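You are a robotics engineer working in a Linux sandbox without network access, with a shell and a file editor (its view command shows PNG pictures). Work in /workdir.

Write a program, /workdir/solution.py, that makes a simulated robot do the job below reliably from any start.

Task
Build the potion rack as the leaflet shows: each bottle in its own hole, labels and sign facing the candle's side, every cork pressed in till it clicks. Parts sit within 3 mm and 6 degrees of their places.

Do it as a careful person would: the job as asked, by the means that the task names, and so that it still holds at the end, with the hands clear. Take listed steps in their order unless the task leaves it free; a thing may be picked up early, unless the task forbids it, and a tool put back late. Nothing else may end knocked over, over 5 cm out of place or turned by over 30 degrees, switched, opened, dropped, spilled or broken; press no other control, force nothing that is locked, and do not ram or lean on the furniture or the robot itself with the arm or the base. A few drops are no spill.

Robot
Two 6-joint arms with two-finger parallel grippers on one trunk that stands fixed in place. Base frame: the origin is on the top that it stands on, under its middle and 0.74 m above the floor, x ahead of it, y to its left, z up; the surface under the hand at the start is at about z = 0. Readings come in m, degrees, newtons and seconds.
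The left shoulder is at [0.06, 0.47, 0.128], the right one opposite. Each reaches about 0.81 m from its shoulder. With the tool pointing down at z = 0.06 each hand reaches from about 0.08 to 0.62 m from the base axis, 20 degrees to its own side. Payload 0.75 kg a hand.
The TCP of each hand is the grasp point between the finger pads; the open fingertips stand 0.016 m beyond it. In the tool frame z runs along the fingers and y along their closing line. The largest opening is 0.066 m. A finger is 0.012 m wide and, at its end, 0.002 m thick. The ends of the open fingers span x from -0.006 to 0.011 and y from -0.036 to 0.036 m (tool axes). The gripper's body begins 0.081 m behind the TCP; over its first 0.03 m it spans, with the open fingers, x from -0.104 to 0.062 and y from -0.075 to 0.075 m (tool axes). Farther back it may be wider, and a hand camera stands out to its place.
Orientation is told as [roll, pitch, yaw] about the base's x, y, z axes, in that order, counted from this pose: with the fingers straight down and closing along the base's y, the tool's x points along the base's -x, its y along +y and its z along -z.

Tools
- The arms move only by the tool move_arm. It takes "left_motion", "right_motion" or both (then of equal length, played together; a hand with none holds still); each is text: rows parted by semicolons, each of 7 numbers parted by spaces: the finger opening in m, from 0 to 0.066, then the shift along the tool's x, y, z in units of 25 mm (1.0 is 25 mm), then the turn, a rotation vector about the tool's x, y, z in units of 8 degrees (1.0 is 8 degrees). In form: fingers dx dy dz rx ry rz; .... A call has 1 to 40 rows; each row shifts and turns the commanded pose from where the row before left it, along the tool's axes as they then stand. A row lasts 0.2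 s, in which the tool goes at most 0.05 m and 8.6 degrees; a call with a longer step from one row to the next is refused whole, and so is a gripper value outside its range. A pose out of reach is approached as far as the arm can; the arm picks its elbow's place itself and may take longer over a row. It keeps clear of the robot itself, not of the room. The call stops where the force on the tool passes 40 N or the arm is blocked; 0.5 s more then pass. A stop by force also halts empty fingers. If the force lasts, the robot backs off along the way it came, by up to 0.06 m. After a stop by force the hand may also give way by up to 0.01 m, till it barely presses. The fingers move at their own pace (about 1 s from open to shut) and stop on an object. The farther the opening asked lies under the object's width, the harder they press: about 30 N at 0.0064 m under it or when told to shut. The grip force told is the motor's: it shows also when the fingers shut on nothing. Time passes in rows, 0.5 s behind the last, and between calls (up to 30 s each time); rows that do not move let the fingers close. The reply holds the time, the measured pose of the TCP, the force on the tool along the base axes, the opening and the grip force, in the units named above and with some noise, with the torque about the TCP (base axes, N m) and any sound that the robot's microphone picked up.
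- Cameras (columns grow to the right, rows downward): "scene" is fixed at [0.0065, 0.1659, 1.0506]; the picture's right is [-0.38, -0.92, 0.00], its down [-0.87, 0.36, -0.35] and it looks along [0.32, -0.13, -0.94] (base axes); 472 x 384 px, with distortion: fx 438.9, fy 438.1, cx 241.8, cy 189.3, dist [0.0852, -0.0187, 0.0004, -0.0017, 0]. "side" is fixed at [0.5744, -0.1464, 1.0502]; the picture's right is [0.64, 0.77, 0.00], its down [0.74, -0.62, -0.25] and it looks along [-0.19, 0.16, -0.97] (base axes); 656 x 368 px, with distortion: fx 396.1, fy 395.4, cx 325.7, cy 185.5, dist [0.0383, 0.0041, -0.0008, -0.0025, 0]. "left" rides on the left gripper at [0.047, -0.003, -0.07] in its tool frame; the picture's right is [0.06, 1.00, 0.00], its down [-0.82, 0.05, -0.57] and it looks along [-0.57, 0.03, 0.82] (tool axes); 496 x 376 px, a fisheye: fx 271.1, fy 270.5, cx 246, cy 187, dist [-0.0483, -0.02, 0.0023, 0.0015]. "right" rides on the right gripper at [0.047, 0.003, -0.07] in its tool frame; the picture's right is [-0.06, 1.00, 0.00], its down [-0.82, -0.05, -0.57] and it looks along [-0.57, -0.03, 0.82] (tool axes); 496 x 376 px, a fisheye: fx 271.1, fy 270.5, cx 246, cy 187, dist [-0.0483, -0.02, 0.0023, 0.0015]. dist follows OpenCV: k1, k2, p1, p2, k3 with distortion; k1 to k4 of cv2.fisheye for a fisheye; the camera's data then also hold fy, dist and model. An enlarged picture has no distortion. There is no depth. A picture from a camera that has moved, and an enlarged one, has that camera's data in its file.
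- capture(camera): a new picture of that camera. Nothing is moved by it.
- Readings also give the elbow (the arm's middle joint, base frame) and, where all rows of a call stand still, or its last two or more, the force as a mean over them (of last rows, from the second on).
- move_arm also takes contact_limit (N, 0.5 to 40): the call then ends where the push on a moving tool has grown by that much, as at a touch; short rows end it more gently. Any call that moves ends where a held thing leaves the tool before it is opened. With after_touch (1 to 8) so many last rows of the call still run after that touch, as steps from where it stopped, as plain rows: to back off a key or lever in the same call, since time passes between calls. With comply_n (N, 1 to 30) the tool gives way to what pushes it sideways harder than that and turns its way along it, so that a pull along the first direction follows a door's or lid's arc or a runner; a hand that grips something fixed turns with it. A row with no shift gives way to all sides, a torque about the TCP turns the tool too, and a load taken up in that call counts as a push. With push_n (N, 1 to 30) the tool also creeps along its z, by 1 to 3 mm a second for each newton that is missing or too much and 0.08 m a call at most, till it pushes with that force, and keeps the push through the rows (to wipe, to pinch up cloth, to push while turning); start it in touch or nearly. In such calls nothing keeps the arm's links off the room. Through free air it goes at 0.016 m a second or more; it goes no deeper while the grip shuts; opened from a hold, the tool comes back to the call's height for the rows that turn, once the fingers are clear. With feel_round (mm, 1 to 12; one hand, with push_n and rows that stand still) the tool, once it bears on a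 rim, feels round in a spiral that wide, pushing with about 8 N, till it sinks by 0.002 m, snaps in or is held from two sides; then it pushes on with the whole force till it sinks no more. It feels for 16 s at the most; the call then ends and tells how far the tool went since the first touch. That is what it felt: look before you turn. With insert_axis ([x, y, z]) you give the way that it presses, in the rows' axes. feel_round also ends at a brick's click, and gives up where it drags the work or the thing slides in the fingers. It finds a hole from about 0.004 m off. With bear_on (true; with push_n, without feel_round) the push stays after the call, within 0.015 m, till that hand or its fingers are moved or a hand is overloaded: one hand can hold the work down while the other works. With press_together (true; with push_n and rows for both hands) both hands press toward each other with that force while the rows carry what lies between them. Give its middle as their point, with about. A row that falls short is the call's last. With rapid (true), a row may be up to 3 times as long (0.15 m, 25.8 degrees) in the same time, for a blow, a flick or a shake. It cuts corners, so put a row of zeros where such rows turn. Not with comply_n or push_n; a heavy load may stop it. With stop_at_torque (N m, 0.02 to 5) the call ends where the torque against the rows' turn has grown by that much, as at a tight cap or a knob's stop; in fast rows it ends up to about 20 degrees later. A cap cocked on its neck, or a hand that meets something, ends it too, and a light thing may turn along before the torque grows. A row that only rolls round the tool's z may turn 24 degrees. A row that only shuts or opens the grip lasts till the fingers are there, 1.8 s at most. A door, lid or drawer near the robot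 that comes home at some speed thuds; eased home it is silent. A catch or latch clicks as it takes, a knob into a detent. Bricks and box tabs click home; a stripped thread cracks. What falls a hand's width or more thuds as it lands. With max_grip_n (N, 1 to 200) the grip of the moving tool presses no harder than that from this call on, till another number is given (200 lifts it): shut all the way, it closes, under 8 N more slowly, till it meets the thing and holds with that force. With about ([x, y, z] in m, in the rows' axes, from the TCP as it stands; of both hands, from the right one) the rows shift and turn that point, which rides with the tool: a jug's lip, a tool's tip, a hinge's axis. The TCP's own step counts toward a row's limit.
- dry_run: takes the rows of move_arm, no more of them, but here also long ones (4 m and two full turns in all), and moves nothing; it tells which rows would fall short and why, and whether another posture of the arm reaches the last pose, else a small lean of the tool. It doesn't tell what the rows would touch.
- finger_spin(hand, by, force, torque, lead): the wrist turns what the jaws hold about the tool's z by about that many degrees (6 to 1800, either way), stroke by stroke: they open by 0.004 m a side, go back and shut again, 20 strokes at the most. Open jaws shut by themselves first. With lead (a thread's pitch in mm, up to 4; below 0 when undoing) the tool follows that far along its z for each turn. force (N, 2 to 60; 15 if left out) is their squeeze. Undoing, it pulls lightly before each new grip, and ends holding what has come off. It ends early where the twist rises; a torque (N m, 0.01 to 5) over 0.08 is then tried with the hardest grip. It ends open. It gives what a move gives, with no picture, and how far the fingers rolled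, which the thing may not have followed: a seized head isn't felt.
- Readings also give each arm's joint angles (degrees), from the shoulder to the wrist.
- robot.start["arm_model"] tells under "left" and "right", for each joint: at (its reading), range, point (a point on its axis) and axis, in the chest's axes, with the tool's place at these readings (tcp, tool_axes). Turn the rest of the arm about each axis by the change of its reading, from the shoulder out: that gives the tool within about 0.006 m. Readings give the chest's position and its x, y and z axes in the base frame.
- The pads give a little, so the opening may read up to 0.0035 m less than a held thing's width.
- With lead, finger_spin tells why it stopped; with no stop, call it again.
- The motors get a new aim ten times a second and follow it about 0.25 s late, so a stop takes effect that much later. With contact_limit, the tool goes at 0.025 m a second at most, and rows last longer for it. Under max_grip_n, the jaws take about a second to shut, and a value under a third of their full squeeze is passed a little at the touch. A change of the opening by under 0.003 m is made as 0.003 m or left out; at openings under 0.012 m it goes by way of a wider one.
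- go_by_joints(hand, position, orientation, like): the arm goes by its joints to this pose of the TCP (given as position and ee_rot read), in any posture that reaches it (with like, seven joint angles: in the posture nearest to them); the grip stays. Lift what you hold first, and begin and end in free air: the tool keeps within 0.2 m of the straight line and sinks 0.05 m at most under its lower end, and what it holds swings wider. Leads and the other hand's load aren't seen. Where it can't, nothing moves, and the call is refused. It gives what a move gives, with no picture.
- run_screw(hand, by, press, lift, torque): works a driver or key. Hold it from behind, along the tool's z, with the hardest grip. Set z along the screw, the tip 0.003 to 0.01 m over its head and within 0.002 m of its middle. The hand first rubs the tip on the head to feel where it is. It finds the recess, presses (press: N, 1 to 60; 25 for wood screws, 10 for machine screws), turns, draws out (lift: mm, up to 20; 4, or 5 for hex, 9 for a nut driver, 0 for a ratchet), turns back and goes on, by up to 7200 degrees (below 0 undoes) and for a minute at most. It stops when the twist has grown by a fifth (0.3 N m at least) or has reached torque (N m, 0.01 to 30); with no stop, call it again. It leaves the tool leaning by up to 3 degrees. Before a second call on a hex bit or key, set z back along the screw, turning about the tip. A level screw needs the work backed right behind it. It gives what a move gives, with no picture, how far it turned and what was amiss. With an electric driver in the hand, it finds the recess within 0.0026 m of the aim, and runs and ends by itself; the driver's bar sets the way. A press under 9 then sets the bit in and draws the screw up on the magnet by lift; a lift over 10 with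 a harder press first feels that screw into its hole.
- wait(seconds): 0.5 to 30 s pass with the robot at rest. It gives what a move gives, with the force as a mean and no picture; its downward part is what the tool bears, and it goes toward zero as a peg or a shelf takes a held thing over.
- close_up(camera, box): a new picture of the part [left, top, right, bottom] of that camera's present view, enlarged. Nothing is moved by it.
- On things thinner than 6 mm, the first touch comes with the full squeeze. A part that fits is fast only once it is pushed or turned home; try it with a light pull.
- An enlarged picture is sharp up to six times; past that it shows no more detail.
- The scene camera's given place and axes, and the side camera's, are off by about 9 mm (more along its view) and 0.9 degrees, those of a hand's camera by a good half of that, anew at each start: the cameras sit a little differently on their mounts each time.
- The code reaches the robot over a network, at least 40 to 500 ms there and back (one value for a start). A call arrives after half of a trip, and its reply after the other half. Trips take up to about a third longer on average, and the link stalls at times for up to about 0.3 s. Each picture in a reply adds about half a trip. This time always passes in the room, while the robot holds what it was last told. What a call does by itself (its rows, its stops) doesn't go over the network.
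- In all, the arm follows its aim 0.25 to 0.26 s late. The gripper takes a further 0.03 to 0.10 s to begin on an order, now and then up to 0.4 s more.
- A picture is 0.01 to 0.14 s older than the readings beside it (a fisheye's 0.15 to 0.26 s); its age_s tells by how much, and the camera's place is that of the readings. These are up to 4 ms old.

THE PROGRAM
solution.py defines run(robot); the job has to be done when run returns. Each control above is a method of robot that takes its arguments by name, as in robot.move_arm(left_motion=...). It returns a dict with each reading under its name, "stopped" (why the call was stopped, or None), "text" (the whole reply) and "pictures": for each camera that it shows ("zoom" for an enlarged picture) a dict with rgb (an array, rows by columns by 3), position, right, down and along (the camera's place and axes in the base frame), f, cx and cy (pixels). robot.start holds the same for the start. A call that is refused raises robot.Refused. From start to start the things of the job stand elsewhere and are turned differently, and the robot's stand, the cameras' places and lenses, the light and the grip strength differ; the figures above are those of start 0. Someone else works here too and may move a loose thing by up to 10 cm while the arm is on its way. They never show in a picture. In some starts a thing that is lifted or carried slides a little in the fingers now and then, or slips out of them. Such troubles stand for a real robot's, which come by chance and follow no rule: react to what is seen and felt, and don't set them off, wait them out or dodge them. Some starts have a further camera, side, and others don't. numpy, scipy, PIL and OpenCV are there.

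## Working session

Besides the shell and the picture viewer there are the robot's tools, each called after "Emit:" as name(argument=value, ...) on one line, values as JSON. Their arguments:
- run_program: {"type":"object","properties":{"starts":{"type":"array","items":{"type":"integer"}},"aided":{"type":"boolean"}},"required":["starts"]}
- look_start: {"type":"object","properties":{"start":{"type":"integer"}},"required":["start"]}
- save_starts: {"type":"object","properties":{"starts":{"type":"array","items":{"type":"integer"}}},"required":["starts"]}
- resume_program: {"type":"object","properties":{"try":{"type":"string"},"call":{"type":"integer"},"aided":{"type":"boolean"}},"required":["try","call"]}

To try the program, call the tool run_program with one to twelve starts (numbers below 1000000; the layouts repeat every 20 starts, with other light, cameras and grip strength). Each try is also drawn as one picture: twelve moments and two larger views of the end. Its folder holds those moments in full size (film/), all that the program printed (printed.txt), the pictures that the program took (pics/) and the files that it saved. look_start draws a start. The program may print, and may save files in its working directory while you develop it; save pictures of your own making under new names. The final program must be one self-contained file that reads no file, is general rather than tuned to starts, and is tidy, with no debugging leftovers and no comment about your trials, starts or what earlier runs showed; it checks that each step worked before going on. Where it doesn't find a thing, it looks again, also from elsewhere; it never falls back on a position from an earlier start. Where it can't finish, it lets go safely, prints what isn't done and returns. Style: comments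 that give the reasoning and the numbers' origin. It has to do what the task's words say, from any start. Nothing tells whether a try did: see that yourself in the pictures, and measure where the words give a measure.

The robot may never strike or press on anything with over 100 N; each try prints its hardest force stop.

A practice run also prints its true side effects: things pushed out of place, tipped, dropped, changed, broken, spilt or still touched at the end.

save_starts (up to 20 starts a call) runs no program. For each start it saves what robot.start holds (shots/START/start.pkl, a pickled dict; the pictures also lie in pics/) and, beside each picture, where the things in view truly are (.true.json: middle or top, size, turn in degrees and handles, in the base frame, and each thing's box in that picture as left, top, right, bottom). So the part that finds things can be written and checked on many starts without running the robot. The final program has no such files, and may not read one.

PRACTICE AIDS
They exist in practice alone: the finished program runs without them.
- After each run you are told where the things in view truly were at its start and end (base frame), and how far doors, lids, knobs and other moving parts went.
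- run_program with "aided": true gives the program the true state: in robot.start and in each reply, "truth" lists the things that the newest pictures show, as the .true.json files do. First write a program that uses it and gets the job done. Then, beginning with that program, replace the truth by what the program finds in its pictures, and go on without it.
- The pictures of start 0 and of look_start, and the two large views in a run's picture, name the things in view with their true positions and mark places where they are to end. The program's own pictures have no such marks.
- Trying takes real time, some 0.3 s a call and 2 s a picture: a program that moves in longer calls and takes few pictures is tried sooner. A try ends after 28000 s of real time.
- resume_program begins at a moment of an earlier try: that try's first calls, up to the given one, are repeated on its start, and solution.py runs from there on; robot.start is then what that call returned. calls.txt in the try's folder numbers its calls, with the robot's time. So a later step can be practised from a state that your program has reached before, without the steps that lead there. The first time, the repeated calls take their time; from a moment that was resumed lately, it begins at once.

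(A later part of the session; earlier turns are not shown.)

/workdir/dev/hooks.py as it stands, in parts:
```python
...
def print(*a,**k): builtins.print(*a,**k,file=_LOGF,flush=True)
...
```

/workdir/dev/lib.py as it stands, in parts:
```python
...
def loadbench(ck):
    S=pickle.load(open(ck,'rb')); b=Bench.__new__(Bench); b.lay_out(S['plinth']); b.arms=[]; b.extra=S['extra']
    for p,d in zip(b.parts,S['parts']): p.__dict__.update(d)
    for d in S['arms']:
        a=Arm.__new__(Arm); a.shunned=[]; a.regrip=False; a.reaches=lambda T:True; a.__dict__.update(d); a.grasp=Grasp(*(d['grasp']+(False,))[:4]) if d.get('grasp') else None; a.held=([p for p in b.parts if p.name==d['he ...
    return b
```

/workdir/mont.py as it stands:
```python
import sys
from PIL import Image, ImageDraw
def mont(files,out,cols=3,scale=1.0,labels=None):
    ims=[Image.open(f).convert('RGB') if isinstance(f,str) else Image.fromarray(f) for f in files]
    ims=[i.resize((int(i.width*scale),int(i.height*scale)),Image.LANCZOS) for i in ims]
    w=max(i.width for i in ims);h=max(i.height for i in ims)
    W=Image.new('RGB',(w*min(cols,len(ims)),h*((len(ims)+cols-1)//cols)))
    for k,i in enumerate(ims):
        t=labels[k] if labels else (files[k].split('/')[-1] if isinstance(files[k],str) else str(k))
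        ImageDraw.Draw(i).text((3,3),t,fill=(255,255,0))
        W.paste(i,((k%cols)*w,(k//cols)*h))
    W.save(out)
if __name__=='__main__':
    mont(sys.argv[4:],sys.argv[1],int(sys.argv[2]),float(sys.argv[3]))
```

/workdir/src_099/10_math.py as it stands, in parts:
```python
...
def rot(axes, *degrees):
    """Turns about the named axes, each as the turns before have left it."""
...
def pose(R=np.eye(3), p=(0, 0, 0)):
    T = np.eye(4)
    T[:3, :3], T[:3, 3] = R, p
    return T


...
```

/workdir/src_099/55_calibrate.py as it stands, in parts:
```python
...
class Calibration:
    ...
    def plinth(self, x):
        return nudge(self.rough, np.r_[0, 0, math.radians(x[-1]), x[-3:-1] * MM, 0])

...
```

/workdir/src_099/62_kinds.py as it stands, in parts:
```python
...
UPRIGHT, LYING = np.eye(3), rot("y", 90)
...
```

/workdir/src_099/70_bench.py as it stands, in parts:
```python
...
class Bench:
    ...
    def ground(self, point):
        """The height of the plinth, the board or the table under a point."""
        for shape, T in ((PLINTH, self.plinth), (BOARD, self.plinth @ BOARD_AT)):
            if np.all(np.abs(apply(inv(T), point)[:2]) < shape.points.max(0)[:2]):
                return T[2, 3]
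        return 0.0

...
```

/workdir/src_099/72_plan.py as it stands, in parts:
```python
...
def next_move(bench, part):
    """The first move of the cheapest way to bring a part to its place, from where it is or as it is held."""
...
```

```bash
cd /workdir && cat src/73_search.py; cat build.py; ls dev; cat dev/hooks.py dev/e22.py
```

```text
# ------------------------------------------------------------------ finding the loose parts

def covered(view, things):
    """Which pixels show one of these things."""
    mask = np.zeros(view.size[::-1], np.uint8)
    for points in (apply(T, corners) for shape, T in things for corners in shape.corners):
        a, b = (points[k] for k in np.triu_indices(len(points), 1))
        to_a, to_b = view.depth(a) - 0.02, view.depth(b) - 0.02         # cut off what is behind the camera
        cut = to_a * to_b < 0
        crossings = a[cut] + (b - a)[cut] * (to_a[cut] / (to_a - to_b)[cut])[:, None]
        points = np.r_[points[view.depth(points) > 0.02], crossings]
        if len(points) > 2:
            cv2.fillConvexPoly(mask, cv2.convexHull(np.int32(view.project(points).clip(-3e4, 3e4))), 1)
    return mask


def corners_in(view, free, per_mm):
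    """How densely edges of several directions meet. The wood's grain and the board's rim run one way only."""
    colour = cv2.GaussianBlur(view.colour, (0, 0), 1.2)
    gx, gy = (cv2.Sobel(colour, cv2.CV_32F, *order) / 8 / (colour[..., :1] + 25) for order in ((1, 0), (0, 1)))
    strength = np.sqrt(np.sum(gx * gx + gy * gy, 2)) + 1e-6
    weight = ramp(strength, 0.01, 0.025) / strength ** 2 * free
    xx, xy, yy = (cv2.GaussianBlur(product.sum(2) * weight, (0, 0), 8 * per_mm)
                  for product in (gx * gx, gx * gy, gy * gy))
    return (xx + yy) / 2 - np.hypot((xx - yy) / 2, xy)


def cues(view, kind, known):
    """Pixels, off the known things, where a part of this kind may have its mark; the clearest first."""
    wide = view.f * MM / view.depth(view.at_height(view.size / 2, 0.02))
    view, per_mm = view.reduced(min(1, 2 / wide)), min(wide, 2)
    free = cv2.distanceTransform(1 - covered(view, known), cv2.DIST_L2, 3) > 4 * per_mm
    if kind is CORK_KIND:       # it has much the colour of the wood
        maps = [corners_in(view, free, per_mm)]
    else:
        maps = [cv2.GaussianBlur(view.tone(tone) * free, (0, 0), kind.mark.size * per_mm) for tone in kind.mark.tones]
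    strength = np.max(maps, 0)
    peaks = (strength == cv2.dilate(strength, np.ones((int(25 * per_mm),) * 2))) & (strength > 0.05)
    rows, columns = np.nonzero(peaks)
    return np.c_[columns, rows][np.argsort(-strength[peaks])][:12] * wide / per_mm


def resting(bench, kind, R, view, pixel):
    """The pose, turned as R, at which a part rests on what is under it and has its mark at that pixel."""
    height = -((kind.shape.points - kind.mark.point) @ R[2]).min()
    height += bench.ground(view.at_height(pixel, height + BOARD_TOP) + R @ (kind.shape.middle - kind.mark.point))
    return pose(R, view.at_height(pixel, height) - R @ kind.mark.point)


def merit(fit, kind):
    """The length of silhouette (mm) that was found, less about half of all that was looked for, so that a small
    outline doesn't win by fitting a detail of a large one; and less for the part's colour left just outside it."""
    if not fit.outlines:
        return -math.inf
    view, stray = fit.outlines[0].view, 0
    if kind is not CORK_KIND:
        per_mm = view.f * MM / view.depth(fit.T[:3, 3])
        outside = cv2.distanceTransform(1 - covered(view, [(kind.shape, fit.T)]), cv2.DIST_L2, 3) / per_mm
        tone = max((view.tone(tone) for tone in kind.mark.tones), key=lambda tone: tone[outside == 0].sum())
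        stray = min(tone[(outside > 1.5) & (outside < 12)].sum() / per_mm ** 2 / 3, 30)
    return (fit.score - 0.45) * fit.outlines[0].length / MM - stray


def end_for_end(T, kind):
    """A lying thing looks much the same when it is turned round about the middle of its body."""
    middle = shift(*apply(T, 0.41 * EZ * kind.shape.points[:, 2].max()))
    return middle @ pose(rot("z", 180)) @ inv(middle) @ T


def recognise(bench, view, pixel, kind, screens):
    """The best fit of a kind of part, standing or lying in any way, with its mark near a pixel. It is sought in a
    reduced picture, where edges are caught from farther off."""
    point, fits = view.at_height(pixel, 0.03), []
    rim, scale = bench.off_rim(point), 55 * view.depth(point) / (view.f * kind.shape.radius)
    small = view.reduced(min(scale, 1))
    sideways = [0.8 * kind.mark.size] * 2
    cov = spread([1.5, 1.5, 5], sideways + [1]) if rim is None else spread([4, 4, 5], sideways + [2.5])
    for rest, lean in itertools.product(kind.rests, [0] if rim is None else [0, 14, 22]):
        if not lean or rest[0][2, 2] > 0.9:     # standing with one side on the board, it leans outward
            tilt = turn(np.cross(EZ, rim) * math.radians(lean)) if lean else UPRIGHT
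            starts = [resting(bench, kind, tilt @ R, view, pixel) for R in rest]
            fits.append(locate(kind.shape, starts[0], cov, [small], screens, starts, 5))
            if abs(rest[0][2, 2]) < 0.1:
                fits.append(Fit(kind.shape, end_for_end(fits[-1].T, kind), cov, [small], screens))
    fits = [Fit(kind.shape, resting(bench, kind, fit.T[:3, :3], view, view.project(apply(fit.T, kind.mark.point))),
                cov, [view], screens, fit.T, 3) for fit in fits]
    return max(fits, key=lambda fit: merit(fit, kind))


def tone_of(view, kind, T, screens):
    """Which of its kind's colours a part has, or None. Glare and mirrored wood count for no colour."""
    mask = covered(view, [(kind.shape, T)]) > covered(view, screens)
    shares = [view.tone(tone)[mask].sum() / max(mask.sum(), 1) for tone in kind.mark.tones] + [0]
    print('   tone', kind.name, np.round(shares, 2))
    second, best = np.argsort(shares)[-2:]
    return kind.mark.tones[best] if shares[best] > kind.mark.share + 2.5 * shares[second] else None


def lettering(view, T, screens):
    """For each quarter turn of a bottle's pose, 1 if that puts the label on its -x face, -1 if that face is plain
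    and 0 if it can't be seen. A label's letters lie 34 to 42 mm up; plain faces measure under 0.03, labels over 0.1."""
    y, z = np.meshgrid(np.linspace(-10, 10, 61), np.linspace(34, 42, 17))
    light, votes = np.log(view.colour[..., 0] + 10), []
    for quarter in QUARTERS:
        points = apply(T @ quarter, np.dstack([0 * y - 15, y, z]) * MM)
        pixels, facing = view.project(points), unit(points[8, 30] - view.T[:3, 3]) @ (T @ quarter)[:3, 0]
        hidden = unseen(view, points[::4, ::6].reshape(-1, 3), screens).any()
        if facing < 0.2 or hidden or not view.inside(pixels).all():
            votes.append(0)
        else:
            face = sample(light, pixels)
            strokes = np.percentile(np.abs(face[:, 2:] - face[:, :-2]), 75)
            print('   strokes', round(facing, 2), round(strokes, 3))
            votes.append(int(strokes > 0.08) - int(strokes < 0.045))
    return np.array(votes)


def shown(fit):
    """The share of a fitted shape's silhouette that its view shows."""
    whole = fit.outlines and Outline(fit.outlines[0].view.widened(), fit.shape, fit.T).length
    return whole and fit.outlines[0].length / whole


def inspect(bench, kind, T):
    """Take a closer look, from up to three sides, at what seemed a part at T, and enter it if it is a missing one."""
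    middle, sights = apply(T, kind.shape.middle), []
    for _ in range(3):
        vantage = bench.vantage(middle, 0.2 + 2 * kind.shape.radius, (20, 32), lambda sight: -crowded(sight, sights))
        if vantage is None:
            return
        arm, sight = bench.stand_at(vantage)
        view = arm.look([middle], kind.shape.radius + 0.02)
        screens, pixel = bench.screens([view]), view.project(apply(T, kind.mark.point))
        seeds = [pixel] + sorted(cues(view, kind, screens), key=lambda cue: np.linalg.norm(cue - pixel))[:1]
        fit = max((recognise(bench, view, seed, kind, screens) for seed in seeds), key=lambda fit: merit(fit, kind))
        tone = tone_of(view, kind, fit.T, screens)
        snap(fit, 'inspect ' + kind.name, view)
        print('   inspect', kind.name, tone, round(fit.score, 2), round(shown(fit), 2), (apply(fit.T, kind.shape.middle) * 1000).round(1), round(tilt_of(fit.T)))
        if fit.score > 0.63 and merit(fit, kind) > 12 and shown(fit) > 0.75 and tone:
            for part in bench.missing():
                if part.kind is kind and part.colour in (None, tone):
                    part.T, part.votes = fit.T, lettering(view, fit.T, screens) if part.colour else None
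                    break
            return
        if fit.score < 0.5 and not tone:
            return
        sights.append(sight)
        if fit.score > 0.6:
            T, middle = fit.T, apply(fit.T, kind.shape.middle)


def crowded(sight, sights):
    """A cost for looking again from much the same side."""
    return sum(3 * ramp(sight @ other, 0.7, 1) if sight @ other < 0.99 else math.inf for other in sights)


def search(bench, near):
    """Look over the table, outward from a point, till no part is missing; then anew from other angles."""
    grid = apply(bench.plinth, list(itertools.product(np.arange(-11, 12) * 0.03, np.arange(-16, 17) * 0.03, [0.005])))
    grid = grid[[bench.obstacles(None).clearance(point[None]) > 0 for point in grid]]
    for slants in ((15, 25), (32, 40), (4, 20)):
        todo = grid
        while bench.missing() and len(todo):
            apart = np.linalg.norm(todo[:, None] - todo, axis=2)
            pick = np.argmax(ramp(apart, 0.15, 0.05) @ np.exp(-np.linalg.norm(todo - near, axis=1) / 0.2))
            point, seen = todo[pick], apart[pick] < 0.035
            vantage = bench.vantage(point, 0.36, slants)
            if vantage:
                with contextlib.suppress(Failure):      # what can't be seen from here is left to the next round
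                    arm, _ = bench.stand_at(vantage)
                    view = arm.look([point], 0.17)
                    screens = bench.screens([view])
                    seen |= view.inside(view.project(todo), 45) & ~unseen(view, todo, screens, 0.012)
                    print('tile', arm.side, (point * 1000).round(), seen.sum(), len(todo))
                    snap(None, 'tile', view)
                    for kind, T in sightings(bench, view, screens):
                        if bench.lacks(kind) and bench.is_vacant(apply(T, kind.shape.middle)):
                            inspect(bench, kind, T)
            todo = todo[~seen]


def sightings(bench, view, screens):
    """What looks like a missing part in a wide view, as (kind, pose). Corks come last, since much looks like one."""
    found = []
    for kind in sorted({part.kind for part in bench.missing()}, key=lambda kind: -kind.shape.radius):
        for pixel in cues(view, kind, screens + bench.fixed[:-1] + [(k.shape, T) for k, T in found]):
            others = screens + [(k.shape, T) for k, T in found]
            if not sample(covered(view, others), [pixel])[0]:
                fit = recognise(bench, view, pixel, kind, others)
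                if fit.score > 0.55 and merit(fit, kind) > 10 and tone_of(view, kind, fit.T, screens):
                    found.append((kind, fit.T))
    return found


def read_label(bench, part):
    """Look at a bottle's faces till the label shows or three of them are plain, and turn its pose to suit."""
    sights = []
    while len(sights) < 5 and not part.label_known():
        unknown = np.array([(part.T @ quarter)[:3, 0] for quarter in QUARTERS])[part.votes == 0]
        vantage = bench.vantage(part.middle, 0.25, (25, 35, 45), lambda sight: (
            6 * ramp(unknown @ sight, 0.2, 0.33).sum() or -math.inf) - crowded(sight, sights), [part])
        if vantage is None:
            break
        arm, sight = bench.stand_at(vantage)
        sights.append(sight)
        view = refind(bench, arm, part)[0]
        part.votes = part.votes + lettering(view, part.T, bench.screens([view], part))
    if part.label_known():
        quarter = part.votes.argmax()
        part.T, part.votes = part.T @ QUARTERS[quarter], np.roll(part.votes, -quarter)


def levelled(T, kind):
    """The nearest pose in which a part rests square on a flat top."""
    up = T[2, :3]
    ups = np.r_[np.eye(3), -np.eye(3)] if not kind.round else np.array([EZ, -EZ, unit(up * (1, 1, 0))])
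    middle = T @ shift(*kind.shape.middle)
    return middle @ pose(turn(np.cross(ups[np.argmax(ups @ up)], up))) @ inv(middle) @ T


def refind(bench, arm, part):
    """Measure anew where a loose part is. If it isn't there any more, it counts as missing."""
    lying, cov = abs(part.T[2, 2]) < 0.5, spread([1.5, 1.5, 2.5], [3, 3, 1.5])
    views = pictures_of(arm, apply(part.T, part.shape.points), 0.02 if lying else 0.012)
    screens = bench.screens(views, part)
    fit = locate(part.shape, part.T, cov, views, screens)
    if lying:
        other = Fit(part.shape, end_for_end(fit.T, part.kind), cov, views, screens, widest=8)
        print('   flip', round(merit(fit, part.kind)), round(merit(other, part.kind)))
        if merit(other, part.kind) > merit(fit, part.kind) + 8:
            fit, part.T, part.votes = other, other.T, part.colour and 0 * part.votes
    level = levelled(part.T, part.kind)
    if part.kind.round and degrees_between(level, part.T) < 5:      # so small a thing shows its tilt poorly
        fit = max(Fit(part.shape, level, spread(0.3, [4, 4, 0.8]), views, screens, fit.T), fit,
                  key=lambda f: f.score - 0.08 * (f is fit))
    snap(fit, 'pre ' + part.name, views[0])
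    print('   pre', part.name, round(fit.support, 2), round(fit.score, 2), fit.count, fmt(gap(fit.T, part.T)))
    if fit.score < 0.5 or fit.count < 30:
        part.lose()
        raise Failure("the " + part.name + " is not where it was")
    part.T = part.rested = fit.T
    return views


def revisit(bench, part):
    """Look for a missing part where it last rested and in its place, since it may have dropped into either."""
    for T, slant in itertools.product((part.rested, bench.place_of(part)), (30, 45)):
        if part.T is None and T is not None:
            vantage = bench.vantage(apply(T, part.shape.middle), 0.2 + 2 * part.shape.radius, [slant], but=part.hosts)
            with contextlib.suppress(Failure):
                if vantage:
                    arm, part.T = bench.stand_at(vantage)[0], T
                    refind(bench, arm, part)


def seek(bench, part):
    """Find a missing part. The plates mostly stay in what held them; the small parts may be anywhere."""
    near = bench.plinth[:3, 3] if part.last_seen is None else part.last_seen
    if part.kind.flat or part.kind is SHELF_KIND:
        revisit(bench, part)
    search(bench, near)
    revisit(bench, part)
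    if part.T is None:
        raise Failure("the " + part.name + " is not to be found")
import glob,sys,re
parts=[open(f).read() for f in sorted(glob.glob('/workdir/src/*.py'))]
if sys.argv[1:]==['final']:
    text=''.join(l for l in '\n'.join(parts).splitlines(True) if not re.match(r'\s*(print|snap)\(',l)).replace('say(','print(')
    text=re.sub(r'\n{4,}','\n\n\n',text)
    compile(text,'solution.py','exec')
    for i,l in enumerate(text.split('\n')):
        if len(l)>120: print('long',i+1,len(l))
else:
    parts+=[open('/workdir/dev/'+f).read() for f in sys.argv[1:]]
    if 'hooks.py' in sys.argv: parts.append('run=guarded(run)\n')
    text='\n'.join(parts)
open('/workdir/solution.py','w').write(text)
a1.pkl
a1.py
a2.py
a3.py
a4.py
c1.py
c2.py
col.py
e1.py
e10.py
e11.py
e12.py
e13.py
e14.py
e15.py
e16.py
e17.py
e18.py
e19.py
e2.py
e20.py
e21.py
e22.py
e3.py
e4.py
e5.py
e6.py
e7.py
e8.py
e9.py
ed.py
endm.py
f1.py
g1.py
g2.py
hooks.py
kin.py
lib.py
m1.py
m2.py
meas.py
okbad.pkl
p1.py
p2.py
r1.py
r2.py
r3.py
r4.py
r5.py
r6.py
r9.py
rect.py
s1.py
s2.py
s3.py
s4.py
s5.py
s6.py
s7.py
s8.py
s9.py
seg.sh
seq.py
st.py
stack.py
sv.py
t1.py
t2.py
t3.py
t4.py
t5.py
t6.py
unused.py
w1.py
w2.py
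w3.py
w4.py
w5.py
x_base.py
import pickle, os, time
np.set_printoptions(precision=3,suppress=True,linewidth=200)
import builtins
_LOGF=open('log.txt','w')
def print(*a,**k): builtins.print(*a,**k,file=_LOGF,flush=True)
def say(*a):
    if 'anew' in a[0]: return print('  FAIL',SPY[0].n,str(a[1])[:110])
    builtins.print(*a); print(*a)
def fmt(d): return np.r_[np.degrees(d[:3]),d[3:]*1000].round(2)
class Spy:
    def __init__(s,robot,n=0): s.r=robot; s.n=n; s.start=robot.start; s.Refused=robot.Refused; s.truth={}; s.last=robot.start; n,s.n=s.n,0; s.watch(robot.start); s.n=n
    def watch(s,r):
        if 'left_position' in r: s.tcp=[np.array(r[k+'_position']) for k in('left','right')]
        for t in r.get('truth') or []:
            if re.search('shirt|napkin|cloth|towel',t['name']) or 'centre' not in t: continue
            c=np.array(t['centre']); old=s.truth.setdefault(t['name'],[])
            if min([np.linalg.norm(c-p) for p in s.__dict__.get('tcp',[])]+[9])<0.09 and c[2]>0.03: continue
            if not any(np.linalg.norm(c-o)<0.004 for o in old):
                old.append(c)
                if s.n>0: print('   [%d] TRUTH'%s.n,t['name'],(c*1000).round().tolist(),t['yaw'],t['tilt'])
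    def __getattr__(s,name):
        def call(**k):
            if s.n>2000: raise RuntimeError('too many calls')
            r=getattr(s.r,name)(**k); s.n+=1; s.last=s.last if name=='dry_run' else r
            if name=='dry_run': print('   [%d] dry'%s.n,r['text'][:30],'no clear' in r['text']); return r
            s.watch(r)
            if r.get('stopped'): print('   [%d] STOP %s'%(s.n,r['stopped'][:150]))
            snd=[l for l in r['text'].split('\n') if not re.match(r'(clock|left|right|chest|head pan|[0-9.]+ times|taken)',l) and l.strip() and l!=r.get('stopped')]
            if snd: print('   [%d]'%s.n,str(snd)[:200])
            return r
        return call
SPY=[None]; FITS=[]
def draw(view,fits,label=''):
    im=np.clip(view.rgb,0,255).astype('u1').copy()
    for f in fits:
        k=0
        for o in f.outlines:
            if o.view is view:
                for p,ok in zip(view.project(apply(f.T,o.local)),f.found[k:k+len(o)]):
                    cv2.circle(im,tuple((p*8).astype(int).tolist()),7,(0,255,0) if ok else (255,0,255),-1,cv2.LINE_AA,3)
            k+=len(o)
    cv2.putText(im,label,(4,16),0,.55,(255,255,0),1,cv2.LINE_AA)
    return im
def snap(fit,label,view=None):
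    os.makedirs('ov',exist_ok=True); FITS.append(0)
    v=view or (fit.outlines[0].view if fit.outlines else None)
    if v is not None: cv2.imwrite('ov/%03d_%s.jpg'%(SPY[0].n,label.replace(' ','_')),draw(v,[fit] if fit else [],'%d %s %.2f'%(SPY[0].n,label,fit.support if fit else 0))[...,::-1])
def truth(name,near=None):
    tr=[t for t in (SPY[0].last.get('truth') or []) if name in t['name']]
    if near is not None: tr=sorted(tr,key=lambda t:np.linalg.norm(np.array(t['centre'])-near))[:1]
    return [(t['centre'],t['yaw'],t['tilt']) for t in tr]
def state_of(b):
    return dict(n=SPY[0].n,plinth=b.plinth,arms=[{k:(v.name if k=='held' and v is not None else tuple(v) if k=='grasp' and v is not None else v) for k,v in a.__dict__.items() if k not in('robot','calibration')} for a in b.arms],
        parts=[{k:v for k,v in p.__dict__.items() if k not in('kind','shape','hosts','place','turns')} for p in b.parts],extra=getattr(b,'extra',None))
def checkpoint(b,name):
    pickle.dump(state_of(b),open('ck_%s.pkl'%name,'wb')); print('CHECKPOINT',name,'call',SPY[0].n)
def restore(robot,path):
    S=pickle.load(open(path,'rb')); SPY[0]=robot=Spy(robot,S['n']); b=Bench.__new__(Bench); b.lay_out(S['plinth']); b.arms=[]; b.extra=S['extra']
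    for p,d in zip(b.parts,S['parts']): p.__dict__.update(d)
    for d in S['arms']:
        a=Arm.__new__(Arm); a.shunned=[]; a.regrip=False; a.__dict__.update(d); a.robot=robot; a.grasp=Grasp(*(d['grasp']+(False,))[:4]) if d.get('grasp') else None; a.held=([p for p in b.parts if p.name==d['held']]+[None])[0]; b.arms.append(a)
    return b
def part(b,name): return [p for p in b.parts if p.name==name][0]
def said(a): return ' | '.join(l for l in a.reply['text'].split('\n') if not re.match(r'(clock|left_|right_|chest)',l))[:300]
import re
_locate=locate; LOG=[]
def _name(s):
    for n,x in dict(PLINTH=PLINTH,SHELF=SHELF,END=END,SIGN=SIGN,CORK=CORK,CANDLE=CANDLE,BOARD=BOARD,BOTTLE=BOTTLE).items():
        if s is x: return n
    return s.__dict__
def locate(shape,guess,cov,views,others=(),starts=None,keep=3):
    f=_locate(shape,guess,cov,views,others,starts,keep)
    if not isinstance(_name(shape),str) and len(shape.edges)>2000 or shape is KIT: return f
    os.makedirs('log',exist_ok=True); LOG.append(0); import sys
    pickle.dump(dict(n=SPY[0].n,by=sys._getframe(1).f_code.co_name,shape=_name(shape),guess=guess,cov=cov,views=[(v.picture,v.T,v.white,v.scale) for v in views],others=[(_name(s),T) for s,T in others],starts=starts,keep=keep,T=f.T,support=f.support),open('log/%04d_%03d.pkl'%(len(LOG),SPY[0].n),'wb'))
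    return f

def profiled(f):
    def run(robot):
        import cProfile,pstats; p=cProfile.Profile()
        try: p.runcall(f,robot)
        finally: pstats.Stats(p,stream=open('prof.txt','w')).sort_stats('cumtime').print_stats(45)
    return run

def guarded(f):
    def run(robot):
        import traceback
        try: f(robot)
        except Exception as e:
            print(traceback.format_exc()); say('CRASH',repr(e)[:200],[(x.name,x.lineno) for x in traceback.extract_tb(e.__traceback__)[-4:]])
    return run

def verdict(b):
    if not SPY[0].start.get('truth'): return
    tr={}
    for cam in('scene','left','right'):
        for t in SPY[0].capture(camera=cam).get('truth') or []:
            if 'centre' in t: tr[t['name'],tuple(t['centre'])]=t
    pl=[t for t in tr.values() if 'plinth' in t['name']]
    P=pose(rot('z',pl[0]['yaw']+90),np.r_[pl[0]['centre'][:2],0.021]) if pl else b.plinth; out=[]; bad=0
    for p in b.parts:
        c=apply(P@p.place,p.shape.middle); ts=[t for t in tr.values() if p.kind.name in t['name']]
        if not ts: out.append(p.name[:3]+' unseen'); continue
        t=min(ts,key=lambda t:np.linalg.norm(t['centre']-c)); d=np.linalg.norm(t['centre']-c)*1000; yaw=0 if p.kind.round else abs((t['yaw']+90+180)%360-180)
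        bad+=d>3 or t['tilt']>6 or yaw>6
        out.append('%s %.1f/%d/%d'%(p.name[:3],d,t['tilt'],yaw))
    say('VERDICT','BAD' if bad else 'ok',SPY[0].n,round(time.process_time())); print(' '.join(out))

_play=Arm.play; _SERVO=open('servo.txt','w')
def _logged(self,aims,grip=None,**o):
    import sys
    q0,a0=self.q.copy(),self.backward(self.aim); r=_play(self,aims,grip,**o); f=sys._getframe(1)
    builtins.print(SPY[0].n,self.side,'/'.join(x.f_code.co_name for x in(f.f_back.f_back,f.f_back,f)),self.held.kind.name if self.held else '-',len(aims),*np.r_[q0,a0,self.q,self.backward(self.aim),self.force].round(3),file=_SERVO,flush=True)
    return r
Arm.play=_logged

def _after(f,g):
    def h(*a):
        r=f(*a); g(*a); return r
    return h
fit_part=_after(fit_part,lambda b,p:checkpoint(b,p.name.replace(' ','_')))
calibrate=_after(calibrate,lambda b:checkpoint(b,'calibrated'))
allot_corks=_after(allot_corks,lambda b:checkpoint(b,'found'))
park=_after(park,verdict)
_run=run
def run(robot):
    SPY[0]=Spy(robot); _run(SPY[0])
def run(robot):
    b=restore(robot,'/workdir/runs/094_start216/ck_left_end.pkl')
    for a in b.arms: a.note(robot.start if 'left_position' in robot.start else robot.wait(seconds=0.5)); a.witnessing=None; a.sync()
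    p=part(b,'shelf'); a=b.arms[0]
    T0=raised(a.T,-0.035)
    g=min(p.kind.grasps,key=lambda g:degrees_between(p.T@g.T,T0)+distance_between(p.T@g.T,T0)*300)
    a.held,a.grasp,a.hold=p,g,inv(g.T); a.grip=0
    measure_hold(b,a); p.T=a.T@a.hold
    h=a.hold
    for dx in(-2,-1,0,1,2):
        a.hold=h@shift(x=dx*MM); p.T=a.T@a.hold
        try: next_move(b,p)
        except Failure as e: say(dx,e)
    a.hold=h; t=time.process_time()
    lay_aside(b,a); say('time',time.process_time()-t); refind(b,a,p); say(truth('shelf'),truth('bottle'))
    fit_part(b,p); park(b)
```

```bash
cd /workdir && cat dev/p2.py dev/lib.py; nproc; sed -n 1,40p runs/099_start232/calls.txt | cut -c1-150 | head -5; grep -n "stopped\|left the tool" runs/099_start232/calls.txt | cut -c1-200 | head
```

```text
from ed import *
sub('src/10_math.py','import collections\n','import collections\nimport contextlib\n')
# --- arm: shunned poses, reach check
sub('src/50_arm.py','''        self.witnessing = None          # while this camera watches the other hand: from this arm's frame to that one's
''','''        self.witnessing = None          # while this camera watches the other hand: from this arm's frame to that one's
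        self.shunned = []               # poses at which a step has failed
''')
sub('src/50_arm.py','''        return np.where(spare.min(-1) > -leeway, np.sum(ramp(spare, 1, 0) ** 2, -1) + 2 * ramp(q[..., 2], 70, 24) ** 2, math.inf)
''','''        cost = np.sum(ramp(spare, 1, 0) ** 2, -1) + 2 * ramp(q[..., 2], 70, 24) ** 2
        for other in self.shunned:
            near = ramp(np.linalg.norm(T[..., :3, 3] - other[:3, 3], axis=-1), 0.03, 0.01)
            cost = cost + 2 * near * ramp(np.linalg.norm(T[..., :3, :3] - other[:3, :3], axis=(-2, -1)), 0.7, 0.2)
        return np.where(spare.min(-1) > -leeway, cost, math.inf)

    @contextlib.contextmanager
    def trying(self, T):
        """If a step at this pose fails, other poses are preferred from then on."""
        try:
            yield
        except Failure:
            self.shunned.append(T)
            raise
''')
cut('src/50_arm.py','    def play(','        for i in range(0, len(rows), 40)','''    def rows(self, aims):
        """The robot's text for taking the commanded pose through these poses, a row each."""
        steps = [inv(A) @ B for A, B in zip([self.aim] + aims, aims)]
        rows = [(self.grip, *step[:3, 3] / 0.025, *np.degrees(rotvec(step[:3, :3])) / 8) for step in steps]
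        return {self.side + "_motion": "; ".join(" ".join(f"{x:.5f}" for x in row) for row in rows)}

    def reaches(self, T):
        """Whether the robot will go to a true pose. It stays up to 3 cm off its own body, so near that it is asked."""
        if STANDS[0].distance(apply(T, HAND_CORNERS)).min() > 0.04:
            return True
        joints = np.linspace(self.backward(self.aim), self.joints_for(T @ shift(z=3 * MM)), 12)
        return "no clear posture" not in self.robot.dry_run(**self.rows([self.forward(q) for q in joints]))["text"]

    def play(self, aims, grip=None):
        """Take the commanded pose through these, in rows of allowed length. Tells why the robot stopped, if it did."""
        self.grip = float(np.clip(self.grip if grip is None else grip, 0, 0.066))
        aims = [T for A, B in zip([self.aim] + aims, aims) for T in line(A, B, 0.045, 8)]
''')
sub('src/50_arm.py','''        for i in range(0, len(rows), 40):
            self.note(self.robot.move_arm(**{self.side + "_motion": "; ".join(rows[i:i + 40])}, **options))
''','''        for i in range(0, len(aims), 40):
            self.note(self.robot.move_arm(**self.rows(aims[i:i + 40])))
            self.aim = aims[i:i + 40][-1]
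''')
sub('src/50_arm.py','def drive(self, path, free=True, **options):','def drive(self, path, free=True):')
sub('src/50_arm.py','self.play(aims + aims[-1:], **options)','self.play(aims + aims[-1:])')
sub('src/50_arm.py','def move(self, T, step=0.01, **options):','def move(self, T, step=0.01, free=True):')
sub('src/50_arm.py','line(self.T, T, step, 5)], **options)','line(self.T, T, step, 5)], free)')
sub('src/72_plan.py','HAND_CORNERS = np.concatenate(BODY + [sections[-1] for sections in finger_sections(0.02)]) * MM\n','')
sub('src/60_room.py','HAND_SHAPE = ','HAND_CORNERS = np.concatenate(BODY + [sections[-1] for sections in finger_sections(0.02)]) * MM\nHAND_SHAPE = ')
sub('src/72_plan.py','grasp, best = self.ways[way][1], Hold(math.inf, None, None)','(arm, grasp), best = self.ways[way], Hold(math.inf, None, None)')
sub('src/72_plan.py','''                    best = Hold(cost, self.poses[k], opening) if cost < best.cost else best
''','''                    if cost < best.cost and arm.reaches(self.poses[k] @ grasp.T):
                        best = Hold(cost, self.poses[k], opening)
''')
# --- one pose for the kit
for f in ('70_bench','72_plan','73_search','75_hands','80_job'):
    s=open('/workdir/src/%s.py'%f).read(); s=s.replace('bench.rack','bench.plinth').replace('self.rack @','self.plinth @').replace('(PLINTH, self.rack)','(PLINTH, self.plinth)'); open('/workdir/src/%s.py'%f,'w').write(s)
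cut('src/70_bench.py','    def lay_out','    def place_of','''    def lay_out(self, plinth):
        self.plinth, self.parts, self.fixed = plinth, kit(plinth), furniture(plinth)

    def follow(self, seen):
        """The board isn't fixed: if the plinth is seen well off where it was, all that is on the board has slid along."""
        off = gap(seen, self.plinth) * (0, 0, 1, 1, 1, 0)
        if np.linalg.norm(off[3:]) > 3 * MM or abs(off[2]) > math.radians(1.5):
            print('   FOLLOW', fmt(off))
            slide = nudge(self.plinth, off) @ inv(self.plinth)
            for part in self.parts:
                if part.T is not None and not self.holder(part) and self.ground(part.middle) > 0:
                    part.T = slide @ part.T
            self.plinth, self.fixed = slide @ self.plinth, furniture(slide @ self.plinth)

''')
sub('src/75_hands.py','''    return plinth.T if plinth.support > 0.8 else fit.T
''','''    if plinth.support <= 0.8:
        return fit.T
    bench.follow(plinth.T)
    return plinth.T
''')
sub('src/70_bench.py','''                if min(obstacles.hand(T, 0.066), obstacles.hand(raised(T, -0.03), 0.066)) > 0.012:
''','''                if min(obstacles.hand(T, 0.066), obstacles.hand(raised(T, -0.03), 0.066)) > 0.012 and arm.reaches(T):
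''')
sub('src/70_bench.py','''        must(arm.follow(Route(arm, goal, self.obstacles(arm)).legs()))
''','''        with arm.trying(goal):
            must(arm.follow(Route(arm, goal, self.obstacles(arm)).legs()))
''')
# --- shelf roll
cut('src/75_hands.py','    cov = about(spread([0.25, 1, 0.2]','    if fit.support < 0.85','''    rolls = (0, -3, 3, -6, 6) if part.kind is SHELF_KIND else (0,)      # the pads touch only its 4 mm edges
    cov = about(spread([0.25 + max(rolls) / 5, 1, 0.2], [0.8, 0.3, 0.8]), pinch, T) + spread(0, [0, 0, 2])
    fit = max((Fit(part.shape, pinch @ pose(rot("x", roll)) @ inv(pinch) @ T, cov, views, screens, widest=8)
               for roll in rolls), key=lambda fit: fit.score)
''')
sub('src/75_hands.py','''    arm.hold = inv(arm.T) @ fit.T
''','''    arm.hold = inv(arm.T) @ fit.T
    return fit.score
''')
cut('src/75_hands.py','def try_mouth','def seat','''def try_mouth(arm, mouth, depth):
    """Whether the held part goes that deep into the mouth of its place. If it is caught a little way in, it is
    wriggled, since pulling it out would lift what it is caught in; but not one that would only turn in the fingers."""
    sunk = lower(arm, arm.hold, mouth, depth)
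    for step in WRIGGLES * (not arm.held.kind.round and arm.held.kind is not SHELF_KIND):
        if 0.9 * MM < sunk < depth:
            wriggle(arm, step)
            sunk = sink(arm, arm.hold, mouth, depth)
    return sunk > depth


def hover(arm, mouth):
    must(arm.move(raised(arm.T, mouth[2, 3] + HOVER - (arm.T @ arm.hold)[2, 3]), 0.006))


def thread(bench, arm, turned):
    """Get the held part into the mouth of its place; gives the place and the mouth's shift as this arm sees them.
    The arm strays by about as much as the parts have play, so it may take some light tries."""
    part, planned = arm.held, arm.hold
    foot = part.shape.points[part.shape.points[:, 2] < 0.5 * MM]
    for again in range(2 if part.kind.round else 4):
        place, aside = sight_place(bench, arm, part.kind.flat or again and part.kind is not SHELF_KIND)
        if degrees_between(squared(arm.hold, arm.grasp), squared(planned, arm.grasp)) > 6 or distance_between(arm.hold, planned) > 8 * MM:
            raise Failure("the " + part.name + " has shifted in the fingers")
        mouth = raised(aside @ place @ turned, part.kind.entry)
        for y in np.array([0, -0.6, 0.6]) * MM:
            if try_mouth(arm, shift(y=y) @ mouth, 4.5 * MM):
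                clear = measure_hold(bench, arm) > 0.6
                print('   in', fmt(gap(arm.T @ arm.hold, mouth)))
                if clear and apply(arm.T @ arm.hold, foot)[:, 2].max() < mouth[2, 3] - 2.5 * MM:
                    return place, aside
                break
        hover(arm, mouth)
        if degrees_between(arm.hold, squared(arm.hold, arm.grasp)) > 2:
            # Caught at one end, the shelf has rolled in the fingers. Set down beside its slots, it rolls back.
            print('   LEVEL')
            arm.hold = squared(arm.hold, arm.grasp)
            lower(arm, arm.hold, shift(y=3.5 * MM) @ mouth, 4.5 * MM)
            hover(arm, mouth)
    arm.regrip = True
    raise Failure("the " + part.name + " does not go in")


''')
sub('src/50_arm.py','''        self.shunned = [] ''','''        self.regrip = False             # whether the part is to be set down and taken anew
        self.shunned = [] ''')
sub('src/75_hands.py','''    arm.held, arm.grasp, arm.hold = part, grasp, squared(inv(arm.T) @ part.T, grasp)
''','''    arm.held, arm.grasp, arm.hold, arm.regrip = part, grasp, squared(inv(arm.T) @ part.T, grasp), False
''')
sub('src/75_hands.py','''    if not part.placed:
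        raise Failure("the " + part.name + " did not click")
''','''    if not part.placed:
        arm.shunned.append(T)
        raise Failure("the " + part.name + " did not click")
''')
sub('src/72_plan.py','def next_move(bench, part, direct=True):','def next_move(bench, part):')
sub('src/72_plan.py','''        return direct and part.label_known() if stand is start else kind.round or tilt_of(stand.poses[0]) < 1

    cost, chain = cheapest_chain(start, goal, [], may_finish)
    if cost > 2 * MOVE_COST:
        cost, chain = cheapest_chain(start, goal, stages(bench, part, ways, obstacles), may_finish)
''','''        return part.label_known() if stand is start else kind.round or tilt_of(stand.poses[0]) < 1

    cost, chain = cheapest_chain(start, goal, [], may_finish)
    regrip = holder and holder.regrip
    if cost > 2 * MOVE_COST or regrip:
        between = stages(bench, part, ways, obstacles)
        chain = cheapest_chain(start, goal, between, lambda stand: may_finish(stand) and not (regrip and stand is start))[1] or chain
''')
cut('src/80_job.py','def advance','def allot_corks','''def advance(bench, part):
    """Take a part one move nearer to its place."""
    if not bench.holder(part):
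        if is_plugged(bench, part):
            return press_home(bench, part)
        if part.colour:
            read_label(bench, part)
        move = next_move(bench, part)
        with move.arm.trying(move.start.T @ move.grasp.T):
            pick(bench, move, part)
    move = next_move(bench, part)
    with move.arm.trying(move.end.T @ move.grasp.T):
        (set_in if move.final else put_down)(bench, move)


def recover(bench):
    """Bring the record of what is where in line with what the fingers hold."""
    for arm in bench.arms:
        arm.note(arm.robot.wait(seconds=0.5))
        if arm.held:
            arm.held.T = arm.T @ arm.hold
            if not arm.grips(arm.grasp.width):
                arm.held.lose()
                arm.held = None


''')
cut('src/80_job.py','def build','def prepare','''def fit_part(bench, part):
    for _ in range(14):
        if part.T is None:
            search(bench, bench.plinth[:3, 3] if part.last_seen is None else part.last_seen)
        if part.T is None:
            raise Failure("the " + part.name + " is not to be found")
        try:
            advance(bench, part)
        except Failure as failure:
            say('  FAIL', part.name, SPY[0].n, str(failure)[:100])
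            recover(bench)
        if part.placed:
            return
    raise Failure("the " + part.name + " could not be set in its place")


def build(bench):
    for part in bench.parts:
        if not part.placed:
            fit_part(bench, part)
            checkpoint(bench, part.name.replace(' ', '_'))


''')
cut('src/80_job.py','def park','def run','''def lay_aside(bench, arm):
    """Set what is held down on the freest spot of the board, as it hangs in the fingers."""
    part, T = arm.held, arm.T @ arm.hold
    spots, room = free_spots(bench, part)
    points = apply(T, part.shape.points)
    foot = np.r_[points[:, :2].mean(0), points[:, 2].min()]
    poses = [shift(*spot - foot) @ T for spot in spots]
    T = poses[np.argmin(arm.strain(poses @ inv(arm.hold)) - 200 * room)]
    bench.travel(arm, raised(T, HOVER) @ inv(arm.hold))
    lower(arm, arm.hold, T, 4 * MM)
    let_go(arm, 0.066, standoff(part, arm.grasp))


def park(bench):
    """Leave the hands empty and clear of the work."""
    for arm in sorted(bench.arms, key=lambda arm: not arm.held):
        try:
            if arm.held:
                lay_aside(bench, arm)
            bench.go(arm, arm.home)
        except Failure as failure:
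            say("The", arm.side, "hand is not parked:", failure)
            arm.move(raised(arm.T, 0.1))


''')
cut('src/72_plan.py','def stages','    stands = []','''def free_spots(bench, part):
    """Spots on the board, and how much room is left round a part that is set down on each."""
    spots = apply(bench.plinth @ BOARD_AT, [(x, y, 0) for x in np.arange(-0.12, 0.1, 0.015) for y in np.arange(-0.27, 0.28, 0.015)])
    things = [(PLINTH, bench.plinth), bench.fixed[1]] + bench.things(part)
    return spots, np.min([shape.distance(apply(inv(T), spots)) for shape, T in things], 0) - part.shape.radius


def stages(bench, part, ways, obstacles):
    """Stands on free spots of the board, where a part can be set down to be taken anew."""
    spots, room = free_spots(bench, part)
''')
sub('src/73_search.py','''            if vantage:
                arm, _ = bench.stand_at(vantage)
                view = arm.look([point], 0.17)
                screens = bench.screens([view])
                seen |= view.inside(view.project(todo), 45) & ~unseen(view, todo, screens, 0.012)
                print('tile', arm.side, (point * 1000).round(), seen.sum(), len(todo))
                snap(None, 'tile', view)
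                for kind, T in sightings(bench, view, screens):
                    if kind in [part.kind for part in bench.missing()] and bench.is_vacant(apply(T, kind.shape.middle)):
                        inspect(bench, kind, T)
''','''            if vantage:
                with contextlib.suppress(Failure):      # what can't be seen from here is left to the next round
                    arm, _ = bench.stand_at(vantage)
                    view = arm.look([point], 0.17)
                    screens = bench.screens([view])
                    seen |= view.inside(view.project(todo), 45) & ~unseen(view, todo, screens, 0.012)
                    print('tile', arm.side, (point * 1000).round(), seen.sum(), len(todo))
                    snap(None, 'tile', view)
                    for kind, T in sightings(bench, view, screens):
                        if kind in [part.kind for part in bench.missing()] and bench.is_vacant(apply(T, kind.shape.middle)):
                            inspect(bench, kind, T)
''')
sub('dev/hooks.py',',rack=b.rack,',',')
sub('dev/hooks.py',"b.extra=S['extra']; b.rack=S['rack']","b.extra=S['extra']")
sub('dev/hooks.py',"a=Arm.__new__(Arm); a.__dict__","a=Arm.__new__(Arm); a.shunned=[]; a.regrip=False; a.__dict__")
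sub('dev/hooks.py',"else b.rack;","else b.plinth;")
sub('dev/hooks.py',"            s.watch(r)\n","            if name=='dry_run': print('   [%d] dry'%s.n,r['text'][:30],'no clear' in r['text']); return r\n            s.watch(r)\n")
sub('dev/hooks.py',"s.n+=1; s.last=r\n","s.n+=1; s.last=s.last if name=='dry_run' else r\n")
sub('dev/lib.py',"; b.rack=S['rack']","")
sub('dev/lib.py',"a=Arm.__new__(Arm); a.__dict__.update(d)","a=Arm.__new__(Arm); a.shunned=[]; a.regrip=False; a.reaches=lambda T:True; a.__dict__.update(d)")
import glob,pickle,json,sys,os
sys.path.insert(0,'/workdir')
import numpy as np
np.set_printoptions(precision=4,suppress=True,linewidth=200)
for _f in sorted(glob.glob('/workdir/src/*.py')): exec(compile(open(_f).read(),_f,'exec'))
from mont import mont
def campose(c): return pose(np.array([c['right'],c['down'],c['along']]).T,c['position'])
def draw(view,fits,scale=1):
    im=np.clip(view.rgb,0,255).astype('u1').copy()
    if scale!=1: im=cv2.resize(im,None,fx=scale,fy=scale,interpolation=cv2.INTER_CUBIC)
    for f in fits:
        k=0
        for o in f.outlines:
            if o.view is view:
                for p,ok in zip(view.project(apply(f.T,o.local)),f.found[k:k+len(o)]):
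                    cv2.circle(im,tuple(((p+.5)*scale*8-4).astype(int).tolist()),8,(0,255,0) if ok else (255,0,255),-1,cv2.LINE_AA,3)
            k+=len(o)
    return im
class FakeRobot:
    def __init__(s,start): s.start=start
def mkview(arm,q,opening,pic):
    v=View(pic,arm.model(q)@arm.mount(),arm.white); v.q,v.opening,v.mount,v.picture=q,opening,arm.mount(),pic; return v
def fmt(d): return np.r_[np.degrees(d[:3]),d[3:]*1000].round(2)
def loadpic(f):
    from PIL import Image
    d=json.load(open(f.replace('.png','.json'))); d['rgb']=np.array(Image.open(f).convert('RGB')); return d
def loadarm(ck,i):
    S=pickle.load(open(ck,'rb')); a=Arm.__new__(Arm); a.__dict__.update(S['arms'][i]); return a,S
def _shape(n):
    if isinstance(n,str): return BOTTLE if n in COLOURS else globals()[n]
    s=Shape(); s.__dict__.update(n); return s
def loadlog(run,pred=lambda d:True):
    out=[]
    for f in sorted(glob.glob('/workdir/runs/%s/log/*.pkl'%run)):
        d=pickle.load(open(f,'rb')); d['name']=d['shape'] if isinstance(d['shape'],str) else 'other'
        if pred(d):
            d['shape']=_shape(d['shape']); d['views']=[View(*v) for v in d['views']]; d['others']=[(_shape(n),T) for n,T in d['others']]; out.append(d)
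    return out
def unpk(t):
    v=View(*t[:4]); v.opening,v.mount,v.side=t[4:7]; return v
def loadsurvey(pat):
    d=pickle.load(open(sorted(glob.glob('/workdir/runs/%s/survey.pkl'%pat))[-1],'rb')); d['tiles']=[(p,unpk(t)) for p,t in d['tiles']]; d['zooms']=[(p,unpk(t)) for p,t in d['zooms']]; return d
def u8(v): return np.clip(v.rgb,0,255).astype('u1')
def loadbench(ck):
    S=pickle.load(open(ck,'rb')); b=Bench.__new__(Bench); b.lay_out(S['plinth']); b.arms=[]; b.extra=S['extra']
    for p,d in zip(b.parts,S['parts']): p.__dict__.update(d)
    for d in S['arms']:
        a=Arm.__new__(Arm); a.shunned=[]; a.regrip=False; a.reaches=lambda T:True; a.__dict__.update(d); a.grasp=Grasp(*(d['grasp']+(False,))[:4]) if d.get('grasp') else None; a.held=([p for p in b.parts if p.name==d['held']]+[None])[0]; b.arms.append(a)
    return b
2
1 0.8 s go_by_joints
2 3.7 s move_arm
3 4.7 s go_by_joints
4 8.1 s move_arm
5 12.2 s move_arm
```

```bash
cd /workdir && ls runs/099_start232/pics | tail -40 | tr '\n' ' '; awk '{print $1,$2,$3,$4}' runs/099_start232/calls.txt | sed -n 380,420p | cut -c1-100; cat dev/seq.py
```

```text
458_zoom.json 458_zoom.png 461_zoom.json 461_zoom.png 466_zoom.json 466_zoom.png 470_zoom.json 470_zoom.png 475_zoom.json 475_zoom.png 478_zoom.json 478_zoom.png 483_zoom.json 483_zoom.png 486_zoom.json 486_zoom.png 492_zoom.json 492_zoom.png 495_zoom.json 495_zoom.png 500_zoom.json 500_zoom.png 503_zoom.json 503_zoom.png 508_zoom.json 508_zoom.png 511_zoom.json 511_zoom.png 517_zoom.json 517_zoom.png 520_zoom.json 520_zoom.png 525_zoom.json 525_zoom.png 528_zoom.json 528_zoom.png 533_zoom.json 533_zoom.png 536_zoom.json 536_zoom.png 380 677.0 s move_arm
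381 678.1 s wait
382 678.3 s close_up
383 684.9 s move_arm
384 686.0 s wait
385 686.3 s close_up
386 696.7 s move_arm
387 698.6 s move_arm
388 699.8 s wait
389 699.9 s close_up
390 703.8 s move_arm
391 704.9 s wait
392 705.1 s close_up
393 708.9 s wait
394 710.1 s wait
395 713.1 s move_arm
396 714.3 s wait
397 714.5 s close_up
398 718.9 s move_arm
399 720.1 s wait
400 720.3 s close_up
401 724.0 s wait
402 725.1 s wait
403 728.4 s move_arm
404 729.6 s wait
405 729.8 s close_up
406 734.4 s move_arm
407 735.5 s wait
408 735.7 s close_up
409 739.2 s wait
410 740.4 s wait
411 743.7 s move_arm
412 744.9 s wait
413 745.1 s close_up
414 749.9 s move_arm
415 751.1 s wait
416 751.2 s close_up
417 754.8 s wait
418 756.0 s wait
419 759.2 s move_arm
420 760.4 s wait
import sys,glob,cv2,numpy as np
d,a,b=sys.argv[1],int(sys.argv[2]),int(sys.argv[3]); W=int(sys.argv[4]) if len(sys.argv)>4 else 240
ims=[]
for f in sorted(glob.glob('/workdir/runs/%s/pics/*.png'%d),key=lambda p:int(p.split('/')[-1].split('_')[0])):
    n=int(f.split('/')[-1].split('_')[0])
    if a<=n<=b:
        im=cv2.imread(f); s=min(W/im.shape[1],W/im.shape[0]); im=cv2.resize(im,None,fx=s,fy=s,interpolation=cv2.INTER_AREA)
        c=np.zeros((W,W,3),'u1'); c[:im.shape[0],:im.shape[1]]=im[:W,:W]; cv2.putText(c,str(n),(5,20),0,.7,(0,255,255),2); ims.append(c)
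k=1920//W
while len(ims)%k: ims.append(0*ims[0])
cv2.imwrite('/workdir/pics/m.png',np.vstack([np.hstack(ims[i:i+k]) for i in range(0,len(ims),k)])); print(len(ims))
```

```bash
cd /workdir && ls runs/*/ck_shelf.pkl | tail -8; cat > dev/h1.py <<'EOF'
# feasibility of recovery over the table
import sys,io,contextlib,time
sys.path.insert(0,'/workdir/dev')
from lib import *
import glob
b=loadbench(sorted(glob.glob('/workdir/runs/*/ck_shelf.pkl'))[-1])
print(b.plinth[:3,3],[(p.name,p.placed,None if p.T is None else (p.middle*1000).round()) for p in b.parts])
p=[p for p in b.parts if p.name=='green bottle'][0]
p.votes=np.array([1,-1,-1,-1])
for q in b.parts:
    if not q.placed and q is not p: q.T=None
def lying(x,y,yaw):
    R=rot('z',yaw)@LYING; foot=np.r_[(R@p.shape.middle)[:2],(p.shape.points@R[2]).min()]
    return pose(R,np.array([x,y,b.ground(np.array([x,y,0]))])-foot)
for yaw in range(0,360,30):
    p.T=lying(0.111,0.316,yaw); t=time.time()
    try: next_move(b,p)
    except Failure as e: print(yaw,'FAIL')
    print('   t',round(time.time()-t,1))
EOF
python3 dev/h1.py
```

```text
runs/090_start91/ck_shelf.pkl
runs/090_start92/ck_shelf.pkl
runs/090_start93/ck_shelf.pkl
runs/090_start94/ck_shelf.pkl
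runs/091_start95/ck_shelf.pkl
runs/094_start214/ck_shelf.pkl
runs/094_start216/ck_shelf.pkl
runs/098_start216/ck_shelf.pkl
[ 0.3373 -0.0146  0.021 ] [('right end', True, array([ 349., -112.,   74.])), ('left end', True, array([350.,  82.,  74.])), ('shelf', True, array([349., -15.,  41.])), ('green bottle', False, array([286., 253.,  40.])), ('purple bottle', False, array([ 420., -256.,   40.])), ('red bottle', False, array([544., 270.,  33.])), ('blue bottle', False, array([ 247., -391.,   32.])), ('cork of the green bottle', False, array([353., 354.,  10.])), ('cork of the purple bottle', False, array([455., 241.,  16.])), ('cork of the red bottle', False, array([ 198., -332.,   20.])), ('cork of the blue bottle', False, array([ 497., -381.,   10.])), ('sign', False, array([472., -15.,  27.])), ('candle', False, array([ 287., -205.,   37.]))]
plan green bottle inf [('left', [-0.0, -52.0], 1.3, 2.3, [268.0, 196.0, 8.0], 0), ('left', [90.0, 0.0], 0.0, 0.3, [350.0, 54.0, 21.0], 0)]
   t 0.4
plan green bottle inf [('left', [180.0, 38.0], 3.8, 1.3, [268.0, 196.0, 8.0], 0), ('left', [90.0, 0.0], 0.0, 0.3, [350.0, 54.0, 21.0], 0)]
   t 0.5
60 FAIL
   t 0.4
90 FAIL
   t 0.4
plan green bottle inf [('left', [180.0, 105.0], 0.3, 0.2, [259.0, 164.0, 23.0], 90), ('left', [-0.0, -45.0], 1.8, 1.8, [268.0, 196.0, 8.0], 0), ('left', [90.0, 0.0], 0.0, 0.3, [350.0, 54.0, 21.0], 0)]
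   t 0.5
plan green bottle inf [('left', [180.0, 105.0], 0.2, 0.2, [259.0, 164.0, 23.0], 90), ('left', [-0.0, -45.0], 1.8, 1.8, [268.0, 196.0, 8.0], 0), ('left', [90.0, 0.0], 0.0, 0.3, [350.0, 54.0, 21.0], 0)]
   t 0.5
plan green bottle inf [('left', [180.0, 105.0], 0.2, 0.2, [259.0, 164.0, 23.0], 90), ('left', [-0.0, -45.0], 1.8, 1.8, [268.0, 196.0, 8.0], 0), ('left', [90.0, 0.0], 0.0, 0.3, [350.0, 54.0, 21.0], 0)]
   t 0.5
210 FAIL
   t 0.4
240 FAIL
   t 0.4
270 FAIL
   t 0.4
plan green bottle inf [('left', [-0.0, -52.0], 1.3, 2.3, [268.0, 196.0, 8.0], 0), ('left', [90.0, 0.0], 0.0, 0.3, [350.0, 54.0, 21.0], 0)]
   t 0.4
plan green bottle inf [('left', [-0.0, -52.0], 1.3, 2.3, [268.0, 196.0, 8.0], 0), ('left', [90.0, 0.0], 0.0, 0.3, [350.0, 54.0, 21.0], 0)]
   t 0.4
```

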